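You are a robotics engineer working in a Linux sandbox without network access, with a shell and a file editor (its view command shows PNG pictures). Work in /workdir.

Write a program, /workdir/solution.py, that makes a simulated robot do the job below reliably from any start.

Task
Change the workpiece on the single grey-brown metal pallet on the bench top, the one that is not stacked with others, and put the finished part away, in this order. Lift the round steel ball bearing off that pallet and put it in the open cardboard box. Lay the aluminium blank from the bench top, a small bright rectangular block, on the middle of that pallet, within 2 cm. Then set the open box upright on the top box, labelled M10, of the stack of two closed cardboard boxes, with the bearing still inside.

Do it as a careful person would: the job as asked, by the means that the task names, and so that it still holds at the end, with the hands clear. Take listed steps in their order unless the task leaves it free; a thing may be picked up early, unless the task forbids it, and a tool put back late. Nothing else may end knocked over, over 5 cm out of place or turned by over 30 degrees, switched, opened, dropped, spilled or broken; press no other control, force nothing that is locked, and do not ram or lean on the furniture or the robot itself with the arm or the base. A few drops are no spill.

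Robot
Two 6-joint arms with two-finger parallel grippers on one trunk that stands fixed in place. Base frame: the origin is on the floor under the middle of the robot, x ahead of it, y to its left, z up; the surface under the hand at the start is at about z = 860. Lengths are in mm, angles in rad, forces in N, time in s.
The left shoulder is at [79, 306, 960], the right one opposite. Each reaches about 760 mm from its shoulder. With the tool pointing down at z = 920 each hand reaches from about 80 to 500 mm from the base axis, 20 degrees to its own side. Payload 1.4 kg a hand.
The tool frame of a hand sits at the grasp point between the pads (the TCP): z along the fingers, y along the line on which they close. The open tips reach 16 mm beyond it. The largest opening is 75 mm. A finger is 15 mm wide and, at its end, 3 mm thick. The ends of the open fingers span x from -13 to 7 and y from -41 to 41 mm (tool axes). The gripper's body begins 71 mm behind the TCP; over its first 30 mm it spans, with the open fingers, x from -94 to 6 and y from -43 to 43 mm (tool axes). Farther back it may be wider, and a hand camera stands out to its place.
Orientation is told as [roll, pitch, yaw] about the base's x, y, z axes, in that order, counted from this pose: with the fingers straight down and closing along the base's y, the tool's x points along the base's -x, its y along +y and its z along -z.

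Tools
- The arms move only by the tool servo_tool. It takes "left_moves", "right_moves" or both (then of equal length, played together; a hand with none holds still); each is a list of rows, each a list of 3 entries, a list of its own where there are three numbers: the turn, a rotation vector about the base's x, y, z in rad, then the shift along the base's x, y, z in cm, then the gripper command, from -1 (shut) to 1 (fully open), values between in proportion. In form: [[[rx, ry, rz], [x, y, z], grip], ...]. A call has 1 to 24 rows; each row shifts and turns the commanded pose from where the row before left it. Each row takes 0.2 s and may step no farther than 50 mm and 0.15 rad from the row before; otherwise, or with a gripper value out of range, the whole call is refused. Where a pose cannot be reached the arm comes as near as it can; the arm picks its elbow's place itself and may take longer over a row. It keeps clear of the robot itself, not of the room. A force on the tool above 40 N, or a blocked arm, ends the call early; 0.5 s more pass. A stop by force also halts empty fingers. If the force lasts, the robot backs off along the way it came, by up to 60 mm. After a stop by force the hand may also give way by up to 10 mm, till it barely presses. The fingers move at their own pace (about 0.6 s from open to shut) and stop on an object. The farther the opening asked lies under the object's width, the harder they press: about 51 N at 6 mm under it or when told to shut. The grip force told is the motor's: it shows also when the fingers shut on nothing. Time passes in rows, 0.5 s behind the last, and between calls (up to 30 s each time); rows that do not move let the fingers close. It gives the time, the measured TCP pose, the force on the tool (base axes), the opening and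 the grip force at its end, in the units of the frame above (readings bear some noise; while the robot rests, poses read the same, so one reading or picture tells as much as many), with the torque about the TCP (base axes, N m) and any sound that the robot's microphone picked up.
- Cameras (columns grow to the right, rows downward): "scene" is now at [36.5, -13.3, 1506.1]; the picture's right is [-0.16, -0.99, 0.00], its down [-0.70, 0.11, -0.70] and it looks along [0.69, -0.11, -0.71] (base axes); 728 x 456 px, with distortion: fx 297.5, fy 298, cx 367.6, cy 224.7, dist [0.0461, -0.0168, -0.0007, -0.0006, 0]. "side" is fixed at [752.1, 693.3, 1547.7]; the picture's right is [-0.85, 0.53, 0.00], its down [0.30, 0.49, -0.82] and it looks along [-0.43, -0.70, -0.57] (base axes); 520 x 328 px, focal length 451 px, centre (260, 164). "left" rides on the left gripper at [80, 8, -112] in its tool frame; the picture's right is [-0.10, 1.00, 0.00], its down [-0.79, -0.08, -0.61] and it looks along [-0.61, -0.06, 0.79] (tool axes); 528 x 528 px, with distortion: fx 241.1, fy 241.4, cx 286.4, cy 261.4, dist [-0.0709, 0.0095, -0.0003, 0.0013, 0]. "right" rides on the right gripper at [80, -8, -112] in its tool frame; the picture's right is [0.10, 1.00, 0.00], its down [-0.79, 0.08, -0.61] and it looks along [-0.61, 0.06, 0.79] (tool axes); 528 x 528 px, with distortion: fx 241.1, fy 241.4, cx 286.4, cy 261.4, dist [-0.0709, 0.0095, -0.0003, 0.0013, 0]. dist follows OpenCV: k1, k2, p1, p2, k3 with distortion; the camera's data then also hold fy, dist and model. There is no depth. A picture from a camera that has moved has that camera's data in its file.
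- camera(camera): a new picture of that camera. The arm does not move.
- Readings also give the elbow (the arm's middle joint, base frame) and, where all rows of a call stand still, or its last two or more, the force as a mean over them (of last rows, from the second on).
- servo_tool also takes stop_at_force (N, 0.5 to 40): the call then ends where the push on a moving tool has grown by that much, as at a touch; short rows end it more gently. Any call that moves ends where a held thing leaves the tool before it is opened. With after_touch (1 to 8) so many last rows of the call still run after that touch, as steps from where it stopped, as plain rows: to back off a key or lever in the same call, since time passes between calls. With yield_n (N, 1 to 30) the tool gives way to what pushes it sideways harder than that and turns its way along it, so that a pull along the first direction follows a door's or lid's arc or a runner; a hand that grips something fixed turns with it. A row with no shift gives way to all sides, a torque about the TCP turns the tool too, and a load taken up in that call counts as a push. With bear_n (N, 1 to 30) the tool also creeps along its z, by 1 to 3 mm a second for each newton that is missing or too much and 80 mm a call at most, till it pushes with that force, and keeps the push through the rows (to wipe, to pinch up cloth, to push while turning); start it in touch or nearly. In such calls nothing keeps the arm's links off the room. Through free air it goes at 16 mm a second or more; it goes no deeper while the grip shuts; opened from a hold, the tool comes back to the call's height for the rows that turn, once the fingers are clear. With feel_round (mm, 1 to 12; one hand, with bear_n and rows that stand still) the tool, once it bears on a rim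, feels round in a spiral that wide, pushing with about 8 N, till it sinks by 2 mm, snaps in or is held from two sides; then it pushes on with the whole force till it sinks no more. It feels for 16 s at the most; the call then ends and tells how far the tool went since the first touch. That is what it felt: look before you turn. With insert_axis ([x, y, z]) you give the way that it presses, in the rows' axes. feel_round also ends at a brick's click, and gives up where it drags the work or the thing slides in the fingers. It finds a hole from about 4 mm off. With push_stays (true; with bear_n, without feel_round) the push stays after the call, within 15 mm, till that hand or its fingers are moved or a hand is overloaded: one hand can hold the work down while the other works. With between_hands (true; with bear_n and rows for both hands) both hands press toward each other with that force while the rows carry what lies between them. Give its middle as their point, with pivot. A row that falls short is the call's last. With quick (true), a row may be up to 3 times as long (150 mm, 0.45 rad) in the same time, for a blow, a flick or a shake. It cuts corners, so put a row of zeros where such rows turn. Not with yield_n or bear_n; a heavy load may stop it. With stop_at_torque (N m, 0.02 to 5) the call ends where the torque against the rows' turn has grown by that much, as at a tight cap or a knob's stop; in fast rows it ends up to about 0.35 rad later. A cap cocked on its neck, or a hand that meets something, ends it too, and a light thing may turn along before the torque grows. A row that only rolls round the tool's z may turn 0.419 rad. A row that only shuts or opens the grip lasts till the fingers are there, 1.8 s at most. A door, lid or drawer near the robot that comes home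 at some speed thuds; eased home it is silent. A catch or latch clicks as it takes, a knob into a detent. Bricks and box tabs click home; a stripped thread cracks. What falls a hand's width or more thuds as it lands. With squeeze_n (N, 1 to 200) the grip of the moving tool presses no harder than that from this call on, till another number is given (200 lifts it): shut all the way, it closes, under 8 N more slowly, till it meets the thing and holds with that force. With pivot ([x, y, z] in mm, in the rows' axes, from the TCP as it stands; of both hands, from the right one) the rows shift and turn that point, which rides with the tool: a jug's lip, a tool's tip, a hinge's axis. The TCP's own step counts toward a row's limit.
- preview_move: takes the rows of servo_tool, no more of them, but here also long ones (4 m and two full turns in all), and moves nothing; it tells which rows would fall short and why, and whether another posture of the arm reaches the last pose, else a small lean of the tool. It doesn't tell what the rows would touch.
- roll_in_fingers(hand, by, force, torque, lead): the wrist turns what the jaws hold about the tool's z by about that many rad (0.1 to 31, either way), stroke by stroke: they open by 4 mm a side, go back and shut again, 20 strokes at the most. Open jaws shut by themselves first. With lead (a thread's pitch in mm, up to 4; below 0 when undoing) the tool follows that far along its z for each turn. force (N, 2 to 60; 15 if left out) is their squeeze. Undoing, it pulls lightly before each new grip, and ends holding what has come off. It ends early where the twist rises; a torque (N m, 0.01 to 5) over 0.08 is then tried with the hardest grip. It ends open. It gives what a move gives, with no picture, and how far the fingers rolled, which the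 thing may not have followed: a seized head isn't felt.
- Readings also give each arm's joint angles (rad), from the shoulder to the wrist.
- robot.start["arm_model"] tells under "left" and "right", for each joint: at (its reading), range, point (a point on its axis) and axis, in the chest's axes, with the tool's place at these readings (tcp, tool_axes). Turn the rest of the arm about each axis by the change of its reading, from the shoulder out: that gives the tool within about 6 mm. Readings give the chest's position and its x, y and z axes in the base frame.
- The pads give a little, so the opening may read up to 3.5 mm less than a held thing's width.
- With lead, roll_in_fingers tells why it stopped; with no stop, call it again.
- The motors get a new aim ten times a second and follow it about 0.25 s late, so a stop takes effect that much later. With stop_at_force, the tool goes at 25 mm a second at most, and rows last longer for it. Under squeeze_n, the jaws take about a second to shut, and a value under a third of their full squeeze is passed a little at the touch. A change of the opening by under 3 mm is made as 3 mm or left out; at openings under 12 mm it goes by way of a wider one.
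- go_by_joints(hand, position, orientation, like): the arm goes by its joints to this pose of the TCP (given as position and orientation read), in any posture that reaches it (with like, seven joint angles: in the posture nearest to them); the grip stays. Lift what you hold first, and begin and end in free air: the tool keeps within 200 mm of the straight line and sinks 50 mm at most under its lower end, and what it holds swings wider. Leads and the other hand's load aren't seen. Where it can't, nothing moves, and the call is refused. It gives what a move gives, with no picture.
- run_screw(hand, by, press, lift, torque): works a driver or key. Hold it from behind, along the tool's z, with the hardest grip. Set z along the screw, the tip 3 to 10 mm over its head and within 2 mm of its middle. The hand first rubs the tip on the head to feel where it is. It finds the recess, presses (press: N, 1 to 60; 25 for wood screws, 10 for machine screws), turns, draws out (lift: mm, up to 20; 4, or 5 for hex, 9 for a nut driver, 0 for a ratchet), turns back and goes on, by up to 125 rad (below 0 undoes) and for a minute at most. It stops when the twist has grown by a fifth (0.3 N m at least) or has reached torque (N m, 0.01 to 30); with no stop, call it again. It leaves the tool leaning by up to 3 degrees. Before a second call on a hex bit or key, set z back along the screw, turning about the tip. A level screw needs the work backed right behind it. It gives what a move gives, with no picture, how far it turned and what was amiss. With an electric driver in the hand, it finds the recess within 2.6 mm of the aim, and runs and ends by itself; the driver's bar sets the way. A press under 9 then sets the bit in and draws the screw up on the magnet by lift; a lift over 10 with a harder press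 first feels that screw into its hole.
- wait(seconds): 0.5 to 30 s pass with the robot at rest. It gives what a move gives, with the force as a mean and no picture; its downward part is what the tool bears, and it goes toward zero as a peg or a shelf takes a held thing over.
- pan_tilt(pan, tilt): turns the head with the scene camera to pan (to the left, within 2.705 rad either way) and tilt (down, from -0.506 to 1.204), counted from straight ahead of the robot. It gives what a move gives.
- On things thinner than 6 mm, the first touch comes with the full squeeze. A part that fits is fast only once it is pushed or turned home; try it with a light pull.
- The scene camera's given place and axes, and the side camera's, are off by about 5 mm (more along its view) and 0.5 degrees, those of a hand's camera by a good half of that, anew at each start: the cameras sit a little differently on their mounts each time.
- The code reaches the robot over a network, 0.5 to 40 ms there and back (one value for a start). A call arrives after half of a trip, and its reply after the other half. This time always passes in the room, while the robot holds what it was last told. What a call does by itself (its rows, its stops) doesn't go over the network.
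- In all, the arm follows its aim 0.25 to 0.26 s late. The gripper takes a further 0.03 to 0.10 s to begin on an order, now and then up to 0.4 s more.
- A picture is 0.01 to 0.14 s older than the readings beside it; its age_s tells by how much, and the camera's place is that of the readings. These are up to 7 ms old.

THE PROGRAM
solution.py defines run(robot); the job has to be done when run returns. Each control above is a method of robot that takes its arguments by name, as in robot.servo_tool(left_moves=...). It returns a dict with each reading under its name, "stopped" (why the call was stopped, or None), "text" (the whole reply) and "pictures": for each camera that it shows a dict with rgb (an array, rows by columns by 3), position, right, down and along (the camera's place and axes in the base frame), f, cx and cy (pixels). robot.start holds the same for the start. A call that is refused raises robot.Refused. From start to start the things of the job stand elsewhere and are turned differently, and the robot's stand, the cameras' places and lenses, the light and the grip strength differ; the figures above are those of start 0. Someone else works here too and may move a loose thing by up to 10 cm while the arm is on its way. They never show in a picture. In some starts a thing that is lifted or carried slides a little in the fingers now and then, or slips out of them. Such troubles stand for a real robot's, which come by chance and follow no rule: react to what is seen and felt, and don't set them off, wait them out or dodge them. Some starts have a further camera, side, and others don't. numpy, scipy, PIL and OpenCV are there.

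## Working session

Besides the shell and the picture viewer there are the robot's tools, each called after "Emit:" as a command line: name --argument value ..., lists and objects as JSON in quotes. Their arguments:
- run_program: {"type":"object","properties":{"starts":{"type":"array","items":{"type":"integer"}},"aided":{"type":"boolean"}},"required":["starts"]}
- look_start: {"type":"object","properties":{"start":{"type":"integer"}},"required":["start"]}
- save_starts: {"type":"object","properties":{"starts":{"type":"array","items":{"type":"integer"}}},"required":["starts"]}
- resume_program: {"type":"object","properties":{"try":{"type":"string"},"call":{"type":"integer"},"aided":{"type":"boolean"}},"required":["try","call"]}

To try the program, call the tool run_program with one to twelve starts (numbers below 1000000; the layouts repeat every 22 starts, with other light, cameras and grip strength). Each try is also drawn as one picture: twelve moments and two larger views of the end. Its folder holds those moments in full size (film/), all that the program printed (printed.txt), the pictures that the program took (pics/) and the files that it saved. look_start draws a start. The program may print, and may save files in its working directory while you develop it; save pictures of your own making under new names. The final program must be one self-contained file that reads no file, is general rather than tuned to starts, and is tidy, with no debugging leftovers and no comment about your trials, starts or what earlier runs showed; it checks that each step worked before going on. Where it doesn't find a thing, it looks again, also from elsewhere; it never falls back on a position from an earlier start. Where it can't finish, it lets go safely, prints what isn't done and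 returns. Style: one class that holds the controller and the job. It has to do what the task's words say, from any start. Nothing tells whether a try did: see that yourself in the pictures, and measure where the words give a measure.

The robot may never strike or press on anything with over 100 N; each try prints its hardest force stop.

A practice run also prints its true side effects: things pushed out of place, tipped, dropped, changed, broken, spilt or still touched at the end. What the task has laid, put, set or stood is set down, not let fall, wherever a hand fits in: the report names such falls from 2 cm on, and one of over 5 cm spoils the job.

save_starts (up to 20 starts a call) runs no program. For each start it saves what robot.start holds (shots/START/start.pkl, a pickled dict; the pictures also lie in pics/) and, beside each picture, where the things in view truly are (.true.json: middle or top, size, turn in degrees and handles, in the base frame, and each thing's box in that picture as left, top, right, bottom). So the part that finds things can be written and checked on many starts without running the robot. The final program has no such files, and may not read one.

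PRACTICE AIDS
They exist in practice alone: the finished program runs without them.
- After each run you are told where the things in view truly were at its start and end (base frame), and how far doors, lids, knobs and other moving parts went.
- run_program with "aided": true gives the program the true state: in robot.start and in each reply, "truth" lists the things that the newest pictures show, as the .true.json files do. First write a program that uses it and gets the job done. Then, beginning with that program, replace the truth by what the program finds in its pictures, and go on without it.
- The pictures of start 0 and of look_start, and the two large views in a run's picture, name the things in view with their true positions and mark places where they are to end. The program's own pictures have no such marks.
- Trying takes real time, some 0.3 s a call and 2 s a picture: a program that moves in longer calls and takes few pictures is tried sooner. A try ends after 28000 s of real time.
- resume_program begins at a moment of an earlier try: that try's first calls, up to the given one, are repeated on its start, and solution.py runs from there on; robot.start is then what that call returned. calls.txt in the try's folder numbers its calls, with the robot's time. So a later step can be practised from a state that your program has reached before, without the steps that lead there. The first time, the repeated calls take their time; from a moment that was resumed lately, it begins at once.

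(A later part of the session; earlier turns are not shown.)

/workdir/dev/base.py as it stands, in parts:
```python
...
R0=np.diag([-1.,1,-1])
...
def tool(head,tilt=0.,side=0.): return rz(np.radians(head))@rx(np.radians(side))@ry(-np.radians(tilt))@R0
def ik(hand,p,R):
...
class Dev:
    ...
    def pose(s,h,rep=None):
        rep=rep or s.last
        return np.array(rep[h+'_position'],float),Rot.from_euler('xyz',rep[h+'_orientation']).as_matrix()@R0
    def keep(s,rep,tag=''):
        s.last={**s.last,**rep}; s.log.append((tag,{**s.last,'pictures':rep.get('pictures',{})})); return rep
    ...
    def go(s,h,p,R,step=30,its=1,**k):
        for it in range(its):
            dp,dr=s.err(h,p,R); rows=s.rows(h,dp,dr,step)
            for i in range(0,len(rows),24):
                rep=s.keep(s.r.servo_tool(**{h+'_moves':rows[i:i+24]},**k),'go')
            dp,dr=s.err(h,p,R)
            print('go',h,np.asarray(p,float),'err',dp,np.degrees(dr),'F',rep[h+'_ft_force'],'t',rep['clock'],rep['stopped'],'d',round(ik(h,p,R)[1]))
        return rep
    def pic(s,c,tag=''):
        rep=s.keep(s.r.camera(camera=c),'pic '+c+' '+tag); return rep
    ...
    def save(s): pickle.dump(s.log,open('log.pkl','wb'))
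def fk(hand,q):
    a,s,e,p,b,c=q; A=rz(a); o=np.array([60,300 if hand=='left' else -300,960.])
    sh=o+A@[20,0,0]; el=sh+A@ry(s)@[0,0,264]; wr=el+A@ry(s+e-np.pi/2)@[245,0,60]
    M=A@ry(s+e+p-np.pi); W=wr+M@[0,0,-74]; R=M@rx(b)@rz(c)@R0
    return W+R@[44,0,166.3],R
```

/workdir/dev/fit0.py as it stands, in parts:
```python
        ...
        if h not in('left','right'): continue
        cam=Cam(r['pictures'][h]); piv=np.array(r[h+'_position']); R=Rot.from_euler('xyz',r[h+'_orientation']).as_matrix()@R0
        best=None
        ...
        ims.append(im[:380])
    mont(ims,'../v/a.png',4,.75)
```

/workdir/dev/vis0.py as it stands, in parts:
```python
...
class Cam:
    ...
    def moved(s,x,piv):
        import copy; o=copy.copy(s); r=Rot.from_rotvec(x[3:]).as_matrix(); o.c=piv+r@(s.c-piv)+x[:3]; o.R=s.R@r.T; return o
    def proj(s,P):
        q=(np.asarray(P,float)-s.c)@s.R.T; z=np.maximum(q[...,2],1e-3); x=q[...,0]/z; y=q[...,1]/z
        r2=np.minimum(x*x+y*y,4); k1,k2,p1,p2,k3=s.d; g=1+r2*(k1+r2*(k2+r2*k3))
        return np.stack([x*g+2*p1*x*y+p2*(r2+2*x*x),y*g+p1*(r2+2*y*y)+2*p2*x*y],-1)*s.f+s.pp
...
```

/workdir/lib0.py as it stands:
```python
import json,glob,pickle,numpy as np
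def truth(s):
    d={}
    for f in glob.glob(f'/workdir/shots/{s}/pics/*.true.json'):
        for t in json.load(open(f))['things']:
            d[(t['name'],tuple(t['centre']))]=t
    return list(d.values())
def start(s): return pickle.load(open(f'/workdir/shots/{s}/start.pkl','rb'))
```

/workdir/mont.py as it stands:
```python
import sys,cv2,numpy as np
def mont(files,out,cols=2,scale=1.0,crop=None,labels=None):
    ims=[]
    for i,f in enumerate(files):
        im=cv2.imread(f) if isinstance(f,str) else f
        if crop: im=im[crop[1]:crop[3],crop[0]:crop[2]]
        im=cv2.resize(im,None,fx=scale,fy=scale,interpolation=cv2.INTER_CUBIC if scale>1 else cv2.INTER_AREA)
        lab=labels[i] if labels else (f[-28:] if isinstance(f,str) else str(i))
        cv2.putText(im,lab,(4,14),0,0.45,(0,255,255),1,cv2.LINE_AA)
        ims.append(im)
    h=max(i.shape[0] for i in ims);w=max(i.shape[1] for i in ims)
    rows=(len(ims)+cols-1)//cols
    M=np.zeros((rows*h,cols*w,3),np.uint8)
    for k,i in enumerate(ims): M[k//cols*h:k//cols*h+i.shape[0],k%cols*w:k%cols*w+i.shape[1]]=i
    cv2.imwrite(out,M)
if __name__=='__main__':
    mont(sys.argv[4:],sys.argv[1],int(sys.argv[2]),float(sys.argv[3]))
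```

Emit:
run_program --starts '[0]'

```text
start 0: the program ran to its end; ended at 52 s after 52 calls; force stops 0; side effects: none; picture: runs/005_start0/film.png
truly, at the start (base frame, mm): ball bearing middle [470.0, -320.0, 899.0], turned 0.0 degrees; packing box middle [544.0, -12.0, 900.0], turned -27.0 degrees; aluminium blank middle [365.0, -88.0, 870.0], turned -3.0 degrees; pallet middle [461.0, -320.0, 876.0], turned 0.0 degrees; stud box middle [480.0, 220.0, 965.0], turned 0.0 degrees; left bench drawer middle [483.0, 453.0, 711.0], slid to 0.0 (shut 0.0, open 380.0); stud box middle [480.0, 220.0, 895.0], turned 90.0 degrees; sanding block middle [630.0, 580.0, 875.0], turned -80.0 degrees; middle bench drawer middle [483.0, -100.0, 711.0], slid to 0.0 (shut 0.0, open 380.0); dowel pin middle [620.0, -355.0, 895.0], turned 0.0 degrees; dowel pin middle [620.0, -400.0, 895.0], turned 0.0 degrees; dowel block middle [620.0, -400.0, 875.0], turned -90.0 degrees; dowel pin middle [650.0, -300.0, 887.0], turned 0.0 degrees; steel plate middle [655.0, 720.0, 870.0], turned 0.0 degrees; marker start button middle [782.0, 530.0, 900.0], slid to -0.0 (shut 0.0, open 4.0); right bench drawer middle [483.0, -653.0, 711.0], slid to 0.0 (shut 0.0, open 380.0)
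truly, at the end (base frame, mm): ball bearing middle [470.0, -320.0, 899.0], turned 0.0 degrees; packing box middle [544.0, -12.0, 900.0], turned -27.0 degrees; aluminium blank middle [365.0, -88.0, 870.0], turned -3.0 degrees; pallet middle [461.0, -320.0, 876.0], turned 0.0 degrees; stud box middle [480.0, 220.0, 965.0], turned 0.0 degrees; stud box middle [480.0, 220.0, 895.0], turned 90.0 degrees
truly, parts that move: left bench drawer slides from 0 (shut) to 380 (open) mm: 0 at the start, 0 to 0 on the way, 0 at the end; middle bench drawer slides from 0 (shut) to 380 (open) mm: 0 at the start, 0 to 0 on the way, 0 at the end; marker start button slides from 0 (shut) to 4 (open) mm: -0 at the start, -0 to -0 on the way, -0 at the end; right bench drawer slides from 0 (shut) to 380 (open) mm: 0 at the start, 0 to 0 on the way, 0 at the end
] err [ 0.   0.1 -3.8] [0.81 0.62 0.15] F [-2.8, 1.7, -3.3] t 3.3 None d 411
go left [314.9 406.7 890.7] err [-2.   0.6  1.7] [ 0.06 -0.29 -0.12] F [5.8, 0.1, 0.1] t 4.2 None d 345
go left [ 274.9  436.7 1090.7] err [-1.5  1.7 11.1] [-0.22 -1.02 -0.06] F [0.8, -1.1, -2.6] t 6.1 None d 434
go left [ 400.  200. 1250.] err [ 3.2 -0.9 -1.4] [0.03 0.31 0.47] F [1.0, 1.4, -0.3] t 10.1 None d 432
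go left [ 400.  200. 1250.] err [ 1.6 -0.7 -0.5] [-0.21  0.22 -0.13] F [-0.9, 1.1, -1.0] t 10.9 None d 432
go left [ 330.   30. 1230.] err [-2.1 -0.7 -4. ] [ 0.48 -0.16 -0.9 ] F [-0.5, 1.8, 0.5] t 13.0 None d 347
go left [ 330.   30. 1230.] err [-0.6  0.5 -1.7] [ 0.27 -0.04  0.19] F [1.1, -1.3, 4.7] t 13.7 None d 347
go left [ 330.   30. 1230.] err [-0.2  0.4  5.2] [-0.7  -1.    0.22] F [2.5, -0.9, 2.3] t 16.0 None d 319
go left [ 330.   30. 1230.] err [0.3 0.1 2.5] [-0.34 -0.02 -0.11] F [1.8, -0.4, 1.0] t 16.8 None d 319
go left [ 330.   30. 1230.] err [ 0.5 -1.1 -3.2] [-0.54  0.85 -0.72] F [-1.6, -1.5, 0.0] t 20.1 None d 348
go left [ 330.   30. 1230.] err [ 0.8  0.8 -3.4] [ 0.11  0.36 -0.23] F [-0.7, 0.0, 0.9] t 20.8 None d 348
go left [ 330.   30. 1230.] err [-3.1  0.9  4.6] [ 0.1  -0.87  0.19] F [1.7, -0.9, 1.4] t 23.6 None d 311
go left [ 330.   30. 1230.] err [ 0.1 -0.9  0.9] [ 0.24 -0.15  0.17] F [1.7, -0.2, -0.4] t 24.3 None d 311
go left [ 420.   60. 1130.] err [ 2.1 -0.8 -6.7] [0.28 0.02 0.72] F [-0.6, -0.2, 2.2] t 28.2 None d 371
go left [ 420.   60. 1130.] err [ 0.1 -0.5 -0.4] [-0.33  0.25 -0.14] F [0.0, 0.0, 3.2] t 28.9 None d 371
go right [ 330. -130. 1200.] err [-0.2  1.   1.3] [ 0.77 -0.49  0.42] F [-3.3, 0.7, -4.6] t 33.0 None d 435
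go right [ 330. -130. 1200.] err [-0.8  0.  -1.6] [-0.16  0.2  -0.3 ] F [-1.4, 0.6, -1.9] t 33.8 None d 435
go left [ 420.   60. 1130.] err [-0.3  1.   3.7] [ 0.24 -0.03 -0.18] F [2.3, -1.5, 1.3] t 37.1 None d 352
go left [ 420.   60. 1130.] err [-0.8  0.5  3.4] [-0.32  0.07 -0.  ] F [1.9, -2.2, 0.2] t 37.8 None d 352
grip left -1 0.0 39.1 39.0
go left [ 420.   60. 1130.] err [-1.8  0.8 -2.4] [-0.16  0.1  -0.17] F [1.3, -1.3, 1.2] t 42.3 None d 371
go left [ 420.   60. 1130.] err [ 0.6 -0.7 -0.2] [-0.35 -0.04 -0.14] F [2.5, -2.5, 3.3] t 43.0 None d 371
grip left -1 0.0 39.0 43.8
grip right -1 0.0 37.1 44.9
grip left -0.5 18.9 0.0 45.8
grip right -0.5 18.9 0.1 46.8
grip left 0 37.0 0.1 47.7
grip right 0 37.0 0.0 48.6
grip left 0.4 52.1 0.1 49.6
grip right 0.4 52.1 0.1 50.5
grip left 1 75.1 0.0 51.5
grip right 1 75.1 0.2 52.4
```

```bash
cd /workdir; ls runs/005_start0/pics/*.png | xargs -n1 basename | tr '\n' ' '; python3 - <<'E'
from mont import mont
import glob,cv2
S=sorted(glob.glob('runs/005_start0/pics/*_scene.png'))[1:]
R=sorted(glob.glob('runs/005_start0/pics/*_right.png'))[1:5]
mont([cv2.imread(f)[60:420,130:560] for f in S]+[cv2.imread(f)[:360,50:480] for f in R],'v/a.png',4,.92)
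E
```

```text
000_left.png 000_right.png 000_scene.png 000_side.png 012_scene.png 015_scene.png 018_scene.png 021_scene.png 027_right.png 030_right.png 033_right.png 036_right.png 040_left.png 041_right.png 044_left.png 045_right.png 048_left.png 049_right.png 053_left.png 054_right.png 057_left.png 058_right.png 
```

View /workdir/v/a.png

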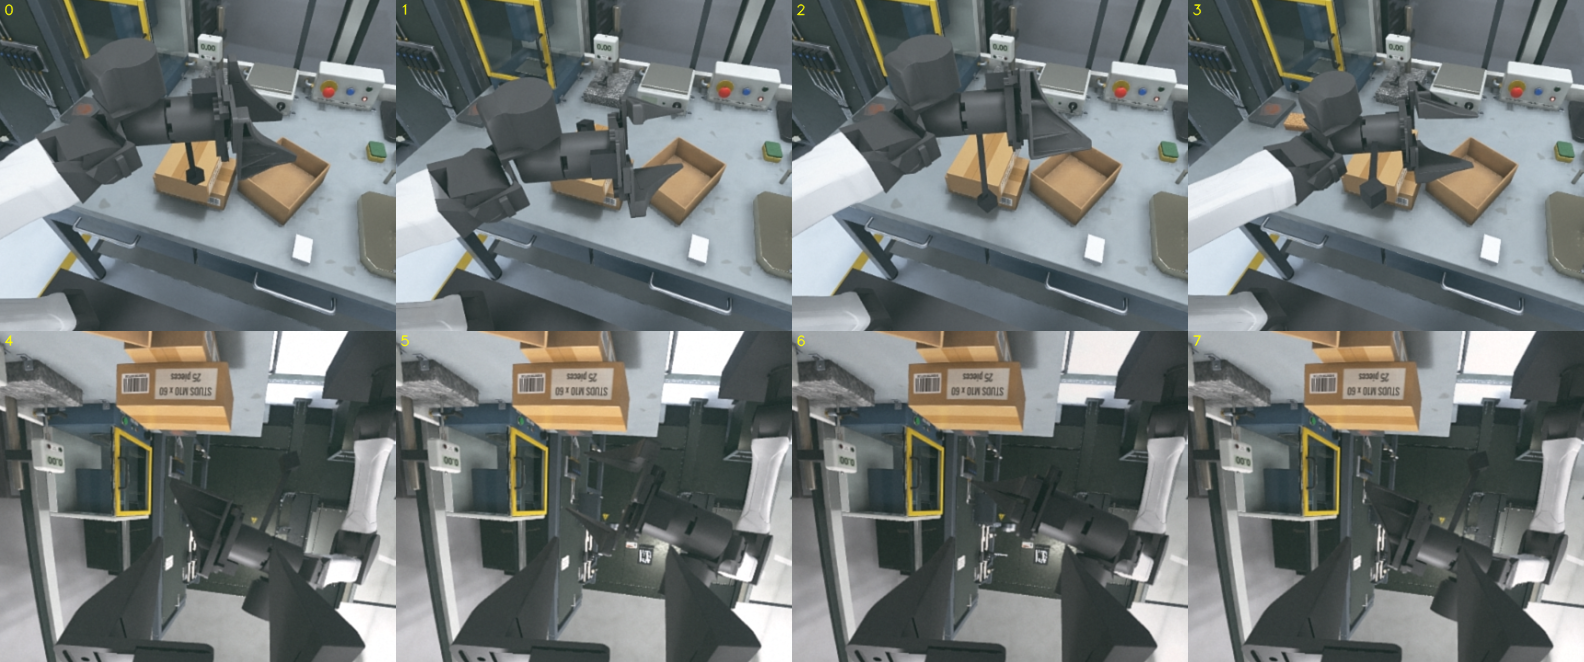

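```bash
cd /workdir/dev; cat > g0.py <<'E'
from fit0 import *
import sys; sys.path.insert(0,'..'); from mont import mont
L=pickle.load(open('../runs/005_start0/log.pkl','rb')); P=[(t,r) for t,r in L if t.startswith('pic')]
Z={'left':np.r_[np.radians([-1.34,-1.01,0.79,-3.17,2.87,0.29]),6.94,-2.61,-9.67],'right':np.r_[np.radians([0.36,0.71,-0.72,0.68,-1.95,-0.67]),.13,.94,-5.86]}
def tp(r,h):
    p=np.array(r[h+'_position']); R=Rot.from_euler('xyz',r[h+'_orientation']).as_matrix()@R0
    p1,R1=fk(h,ik(h,p,R)[0]+Z[h][:6]); return p,R,p1+R1@Z[h][6:9],R1
def rectify(k,plane,off):
    t,r=P[k]; c=t.split()[1]; cam=Cam(r['pictures'][c])
    if c!='scene':
        p,R,p1,R1=tp(r,c); cam=cam.moved(np.r_[p1-p,Rot.from_matrix(R1@R.T).as_rotvec()],p)
    _,_,p1,R1=tp(r,'left'); print(k,'cam in tool',(cam.c-p1)@R1)
    zz=np.arange(-260,40,.5); aa=np.arange(-150,110,.5) if plane=='x' else np.arange(-130,130,.5)
    A,ZZ=np.meshgrid(aa,zz,indexing='ij'); Q=np.stack([A,A*0+off,ZZ] if plane=='x' else [A*0+off,A,ZZ],-1)
    uv=cam.proj(Q@R1.T+p1).astype(np.float32); im=cv2.remap(cam.rgb,uv[...,0],uv[...,1],cv2.INTER_CUBIC)[...,::-1]
    im=(255*(im/255.)**.6).astype(np.uint8).copy()
    for z in range(-250,40,50): x=int((z+260)*2); cv2.line(im,(x,0),(x,520),(0,200,255),1); cv2.putText(im,str(z),(x+2,510),0,.45,(0,0,255))
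    for a in range(-100,110,50): y=int((a-aa[0])*2); cv2.line(im,(0,y),(600,y),(0,200,255),1); cv2.putText(im,str(a),(2,y-2),0,.45,(0,0,255))
    return im
mont([rectify(2,'x',0),rectify(4,'x',0),rectify(7,'x',0),rectify(1,'y',-44),rectify(5,'y',-44),rectify(6,'y',-44)],'../v/a.png',3,.9)
E
python3 g0.py
```

```text
2 cam in tool [ -87.12 -371.49  -85.49]
4 cam in tool [  -6.72 -334.56  -47.63]
7 cam in tool [  -6.08 -334.7   -47.13]
1 cam in tool [-382.36   91.26  -81.55]
5 cam in tool [-345.01    4.45  -44.17]
6 cam in tool [-344.91    6.24  -43.11]
```

View /workdir/v/a.png

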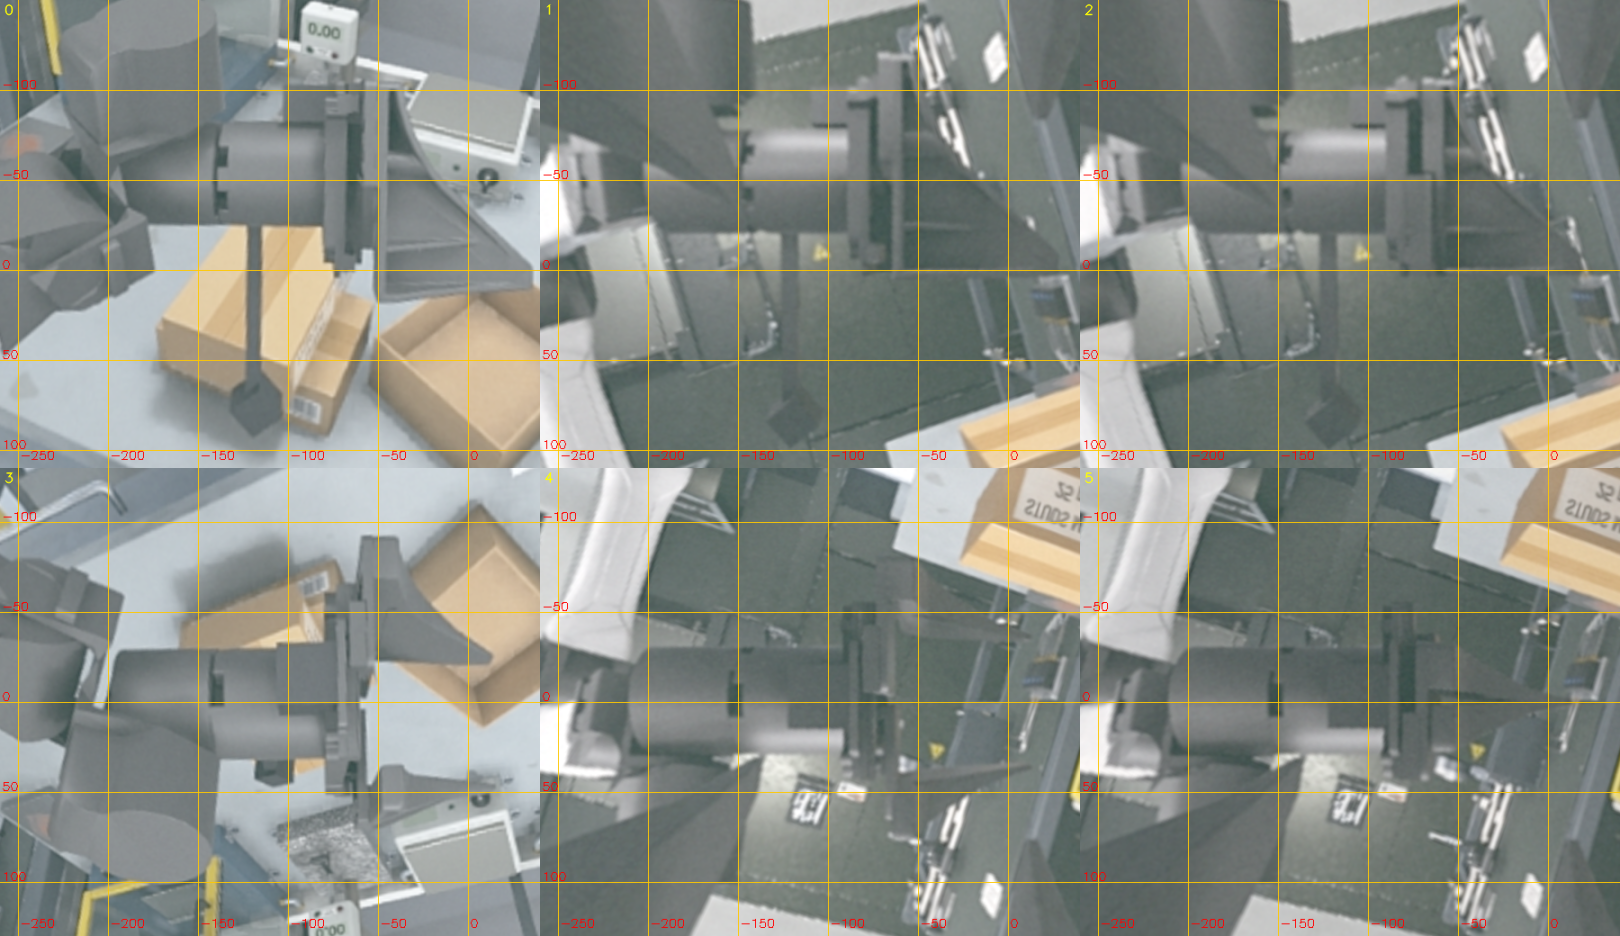

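```bash
cd /workdir; python3 - <<'E'
from mont import mont
import glob,cv2,numpy as np,sys
sys.path.insert(0,'dev')
from vis0 import *
from lib0 import start
ims=[]
for h in('right','left'):
  for s in (1,2,3,6,7,8):
    st=start(s); cam=Cam(st['pictures'][h]); p=np.array(st[h+'_position']); R=Rot.from_euler('xyz',st[h+'_orientation']).as_matrix()@R0
    im=cv2.resize(cam.rgb[195:355,170:400,::-1],None,fx=2.3,fy=2.3,interpolation=cv2.INTER_CUBIC); im=(255*(im/255.)**.7).astype(np.uint8)
    for q in [(x,y*37.5,z) for y in(-1,1) for x,z in((0,0),(0,16),(5,-40))]:
        u=(cam.proj(p+R@q)-[170,195]+.5)*2.3; cv2.circle(im,tuple(u.astype(int)),2,(0,0,255),-1)
    ims.append(im)
mont(ims,'v/a.png',3,1)
E
```

```text
(no output)
```

View /workdir/v/a.png

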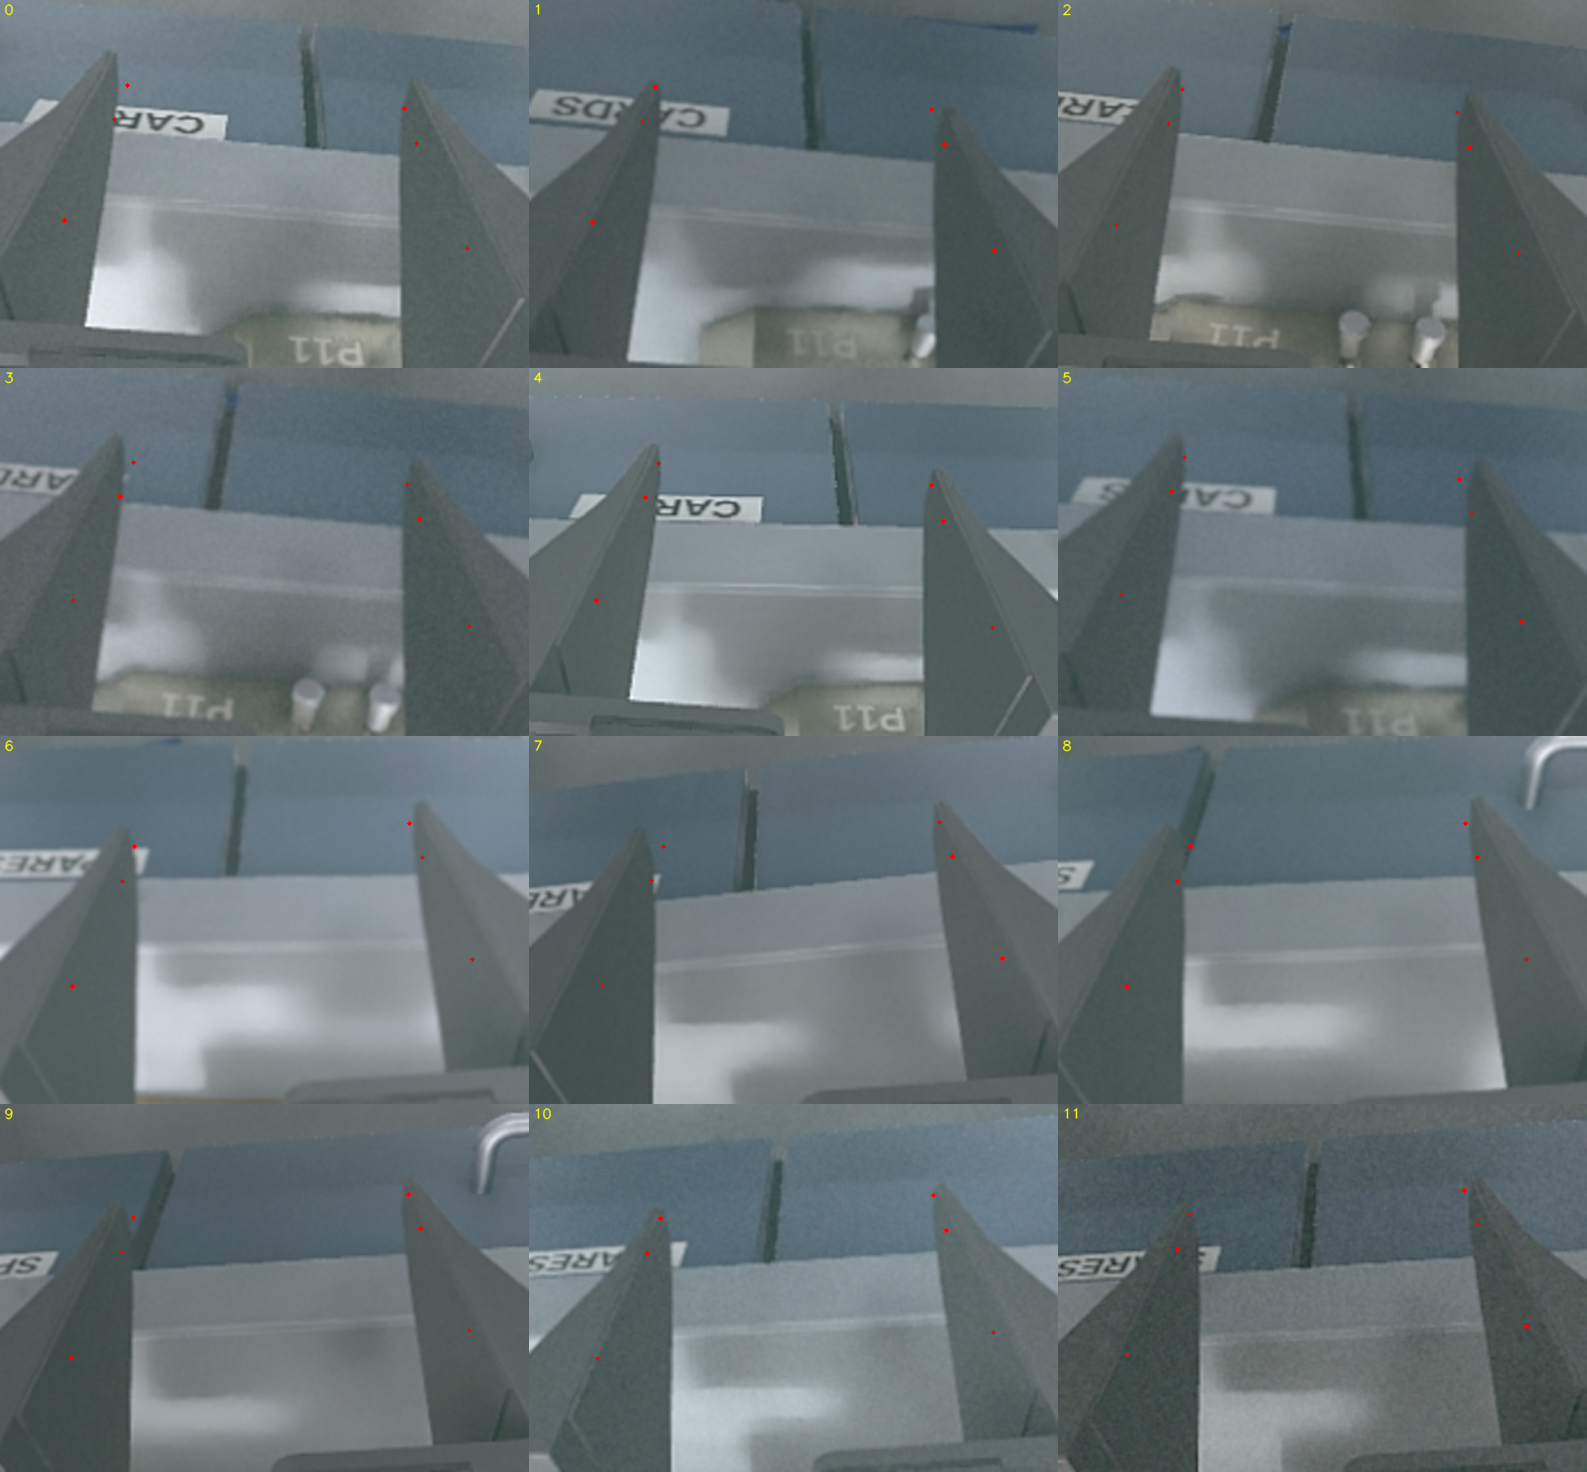

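```bash
cd /workdir/dev; cat > f0.py <<'E'
from vis0 import *
L=pickle.load(open('../runs/004_start0/log.pkl','rb')); P=[(t,r) for t,r in L if t.startswith('pic')]
import sys; sys.path.insert(0,'..'); from mont import mont
ims=[]
for h in('right','left'):
    rs=[r for t,r in P if t.split()[1]==h and r[h+'_gripper_width']>70]
    A=np.array([r['pictures'][h]['rgb'].astype(float).mean(2) for r in rs]); M=np.percentile(A,70,axis=0).astype(np.float32)
    r=rs[0]; cam=Cam(r['pictures'][h]); p=np.array(r[h+'_position']); R=Rot.from_euler('xyz',r[h+'_orientation']).as_matrix()@R0
    cam.c=(cam.c-p)@R; cam.R=cam.R@R; print(h,cam.c)
    for sg in(-1,1):
        # inner face plane
        zz=np.arange(-70,30,.25); xx=np.arange(-90,20,.25); X,Z=np.meshgrid(xx,zz,indexing='ij')
        uv=cam.proj(np.stack([X,X*0+sg*37.5,Z],-1)).astype(np.float32); a=cv2.remap(M,uv[...,0],uv[...,1],cv2.INTER_CUBIC)
        out=[]
        for z in(14,10,5,0,-10,-20,-30,-40):
            col=a[:,int((z+70)*4)]; i0=int((0+90)*4); g=-np.gradient(cv2.GaussianBlur(col,(0,0),4).ravel()); i=g[:i0+8].argmax(); out.append((z,xx[i]))
        print(' inner',sg,[(z,float(x)) for z,x in out])
        yy=np.arange(20,100,.25); Y,Z=np.meshgrid(yy,zz,indexing='ij')
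        uv=cam.proj(np.stack([Y*0+3,sg*Y,Z],-1)).astype(np.float32); b=cv2.remap(M,uv[...,0],uv[...,1],cv2.INTER_CUBIC)
        out=[]
        for z in(16,10,5,0,-10,-20,-30,-40,-50,-58):
            col=b[:,int((z+70)*4)]; g=np.gradient(cv2.GaussianBlur(col,(0,0),3).ravel()); i=g[60:].argmax()+60; out.append((z,yy[i]))
        print(' outer',sg,[(z,float(x)) for z,x in out])
    ims.append(cv2.cvtColor(np.clip(M*1.5,0,255).astype(np.uint8),cv2.COLOR_GRAY2BGR)[190:470,90:480])
mont(ims,'../v/a.png',2,2)
E
python3 f0.py
```

```text
right [  80.44   -6.43 -110.95]
 inner -1 [(14, -16.5), (10, -21.0), (5, -22.75), (0, -23.75), (-10, -30.75), (-20, -37.0), (-30, -51.0), (-40, -56.0)]
 outer -1 [(16, 42.0), (10, 42.75), (5, 43.75), (0, 44.5), (-10, 47.5), (-20, 51.75), (-30, 55.75), (-40, 59.75), (-50, 61.5), (-58, 61.5)]
 inner 1 [(14, -33.0), (10, -7.0), (5, -79.25), (0, -14.75), (-10, -22.5), (-20, -28.25), (-30, -35.25), (-40, -41.25)]
 outer 1 [(16, 45.0), (10, 46.0), (5, 47.0), (0, 48.0), (-10, 51.25), (-20, 55.25), (-30, 59.5), (-40, 63.75), (-50, 67.5), (-58, 65.25)]
left [  79.78    8.56 -111.24]
 inner -1 [(14, -19.0), (10, -16.25), (5, -12.5), (0, -13.75), (-10, -21.5), (-20, -27.75), (-30, -34.75), (-40, -41.25)]
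 outer -1 [(16, 44.5), (10, 53.5), (5, 47.0), (0, 48.0), (-10, 51.0), (-20, 55.0), (-30, 59.25), (-40, 63.5), (-50, 67.25), (-58, 45.5)]
 inner 1 [(14, -19.0), (10, -22.0), (5, -24.5), (0, -26.5), (-10, -34.0), (-20, -39.5), (-30, -51.5), (-40, -78.5)]
 outer 1 [(16, 40.75), (10, 42.25), (5, 43.0), (0, 44.0), (-10, 47.0), (-20, 51.0), (-30, 55.25), (-40, 59.25), (-50, 61.5), (-58, 61.5)]
```

View /workdir/v/a.png

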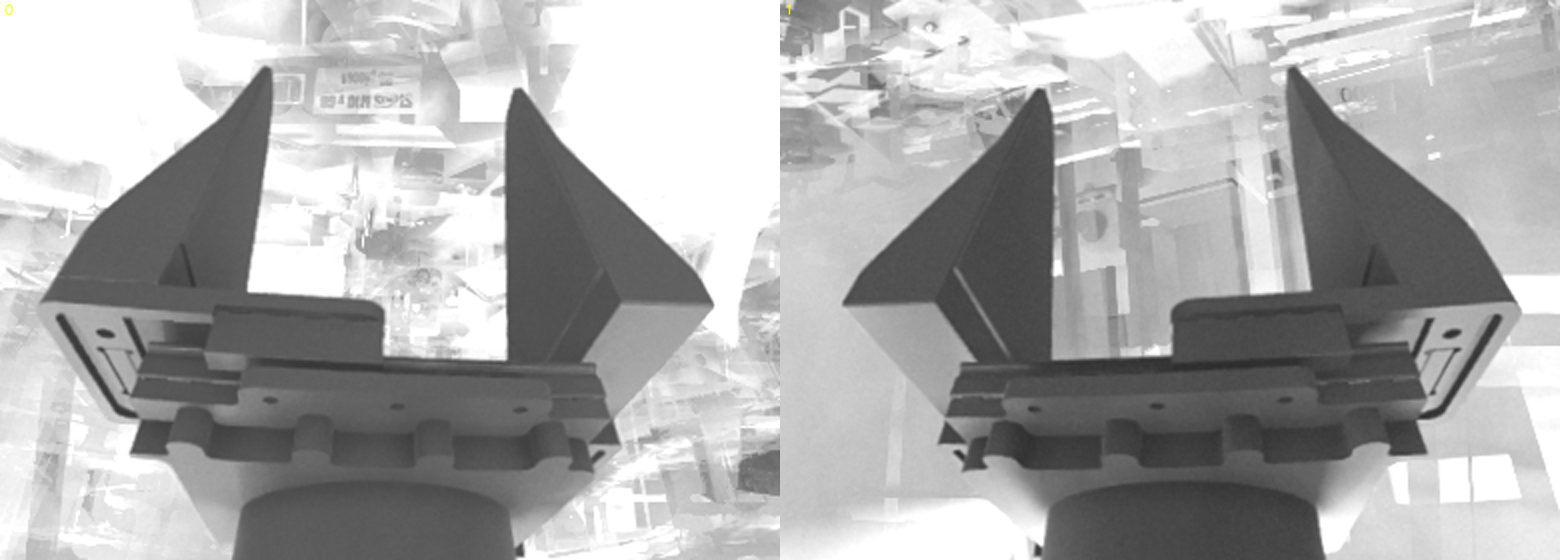

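```bash
cd /workdir/dev; cat > ex3.py <<'E'
def run(robot):
    d=Dev(robot)
    try:
        for h,s in(('right',-1),('left',1)):
            p,R=d.pose(h)
            if p[2]<1000: d.go(h,[p[0],p[1],1000],R,step=45)
            d.go(h,[210,s*490,1080],tool(s*50,20),step=45)
        d.keep(robot.pan_tilt(pan=0,tilt=0.9)); T={}
        for t in d.pic('scene')['truth']:
            if t['name'] in('pallet','stud box','packing box','aluminium blank','ball bearing'): T[t['name']]=np.array(t['centre'])
        def view(h,c,back,z,tilt):
            o=np.array([60,300 if h=='left' else -300]); v=c[:2]-o; r=np.linalg.norm(v); hd=np.degrees(np.arctan2(v[1],v[0]))
            while True:
                p=np.r_[o+v*(r-back)/r,z]; R=tool(hd,tilt)
                if ik(h,p,R)[1]<500: break
                back+=10
            d.go(h,p,R,step=45); d.pic(h)
        view('right',T['ball bearing'],40,1000,22)
        view('right',T['aluminium blank'],30,1020,18)
        d.go('right',[210,-490,1080],tool(-50,20),step=45)
        d.go('left',[330,300,1130],tool(0,35),step=45)
        view('left',T['packing box'],100,1100,35)
    finally:
        d.save()
E
sed -i "s/^            print('go'/            if 0: print('go'/" base.py; cat base.py ex3.py > ../solution.py; cd ..; python3 -c "
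import sys; sys.path.insert(0,'dev')
from vis0 import *
from lib0 import start
for s in range(6):
  for h in ('left','right'):
    st=start(s); cam=Cam(st['pictures'][h]); p=np.array(st[h+'_position']); R=Rot.from_euler('xyz',st[h+'_orientation']).as_matrix()@R0
    print(s,h,(cam.c-p)@R,(cam.R@R)[2])
import pickle; L=pickle.load(open('runs/004_start0/log.pkl','rb')); print(L[-1][1]['truth'][0] if isinstance(L[-1][1]['truth'],list) else L[-1][1]['truth'].keys())
"
```

```text
0 left [  79.27    8.16 -111.27] [-0.61 -0.06  0.79]
0 right [  80.21   -6.1  -111.05] [-0.61  0.06  0.79]
1 left [  79.81    7.36 -111.39] [-0.61 -0.06  0.79]
1 right [  78.82   -7.58 -111.1 ] [-0.61  0.06  0.79]
2 left [  79.32    7.28 -111.51] [-0.61 -0.06  0.79]
2 right [  79.16   -7.22 -111.2 ] [-0.61  0.06  0.79]
3 left [  79.58    8.46 -111.4 ] [-0.61 -0.06  0.79]
3 right [  79.97   -6.02 -110.89] [-0.61  0.06  0.79]
4 left [  79.8     8.48 -111.62] [-0.61 -0.06  0.79]
4 right [  80.77   -7.02 -111.15] [-0.61  0.06  0.79]
5 left [  79.81    8.66 -111.52] [-0.61 -0.06  0.79]
5 right [  80.9    -6.86 -111.34] [-0.61  0.06  0.79]
{'name': 'ball bearing', 'centre': [470.0, -320.0, 899.0], 'size': [52.0, 52.0, 15.0], 'yaw': 0.0, 'tilt': 0, 'foot_top_z': [892.0, 907.0]}
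```

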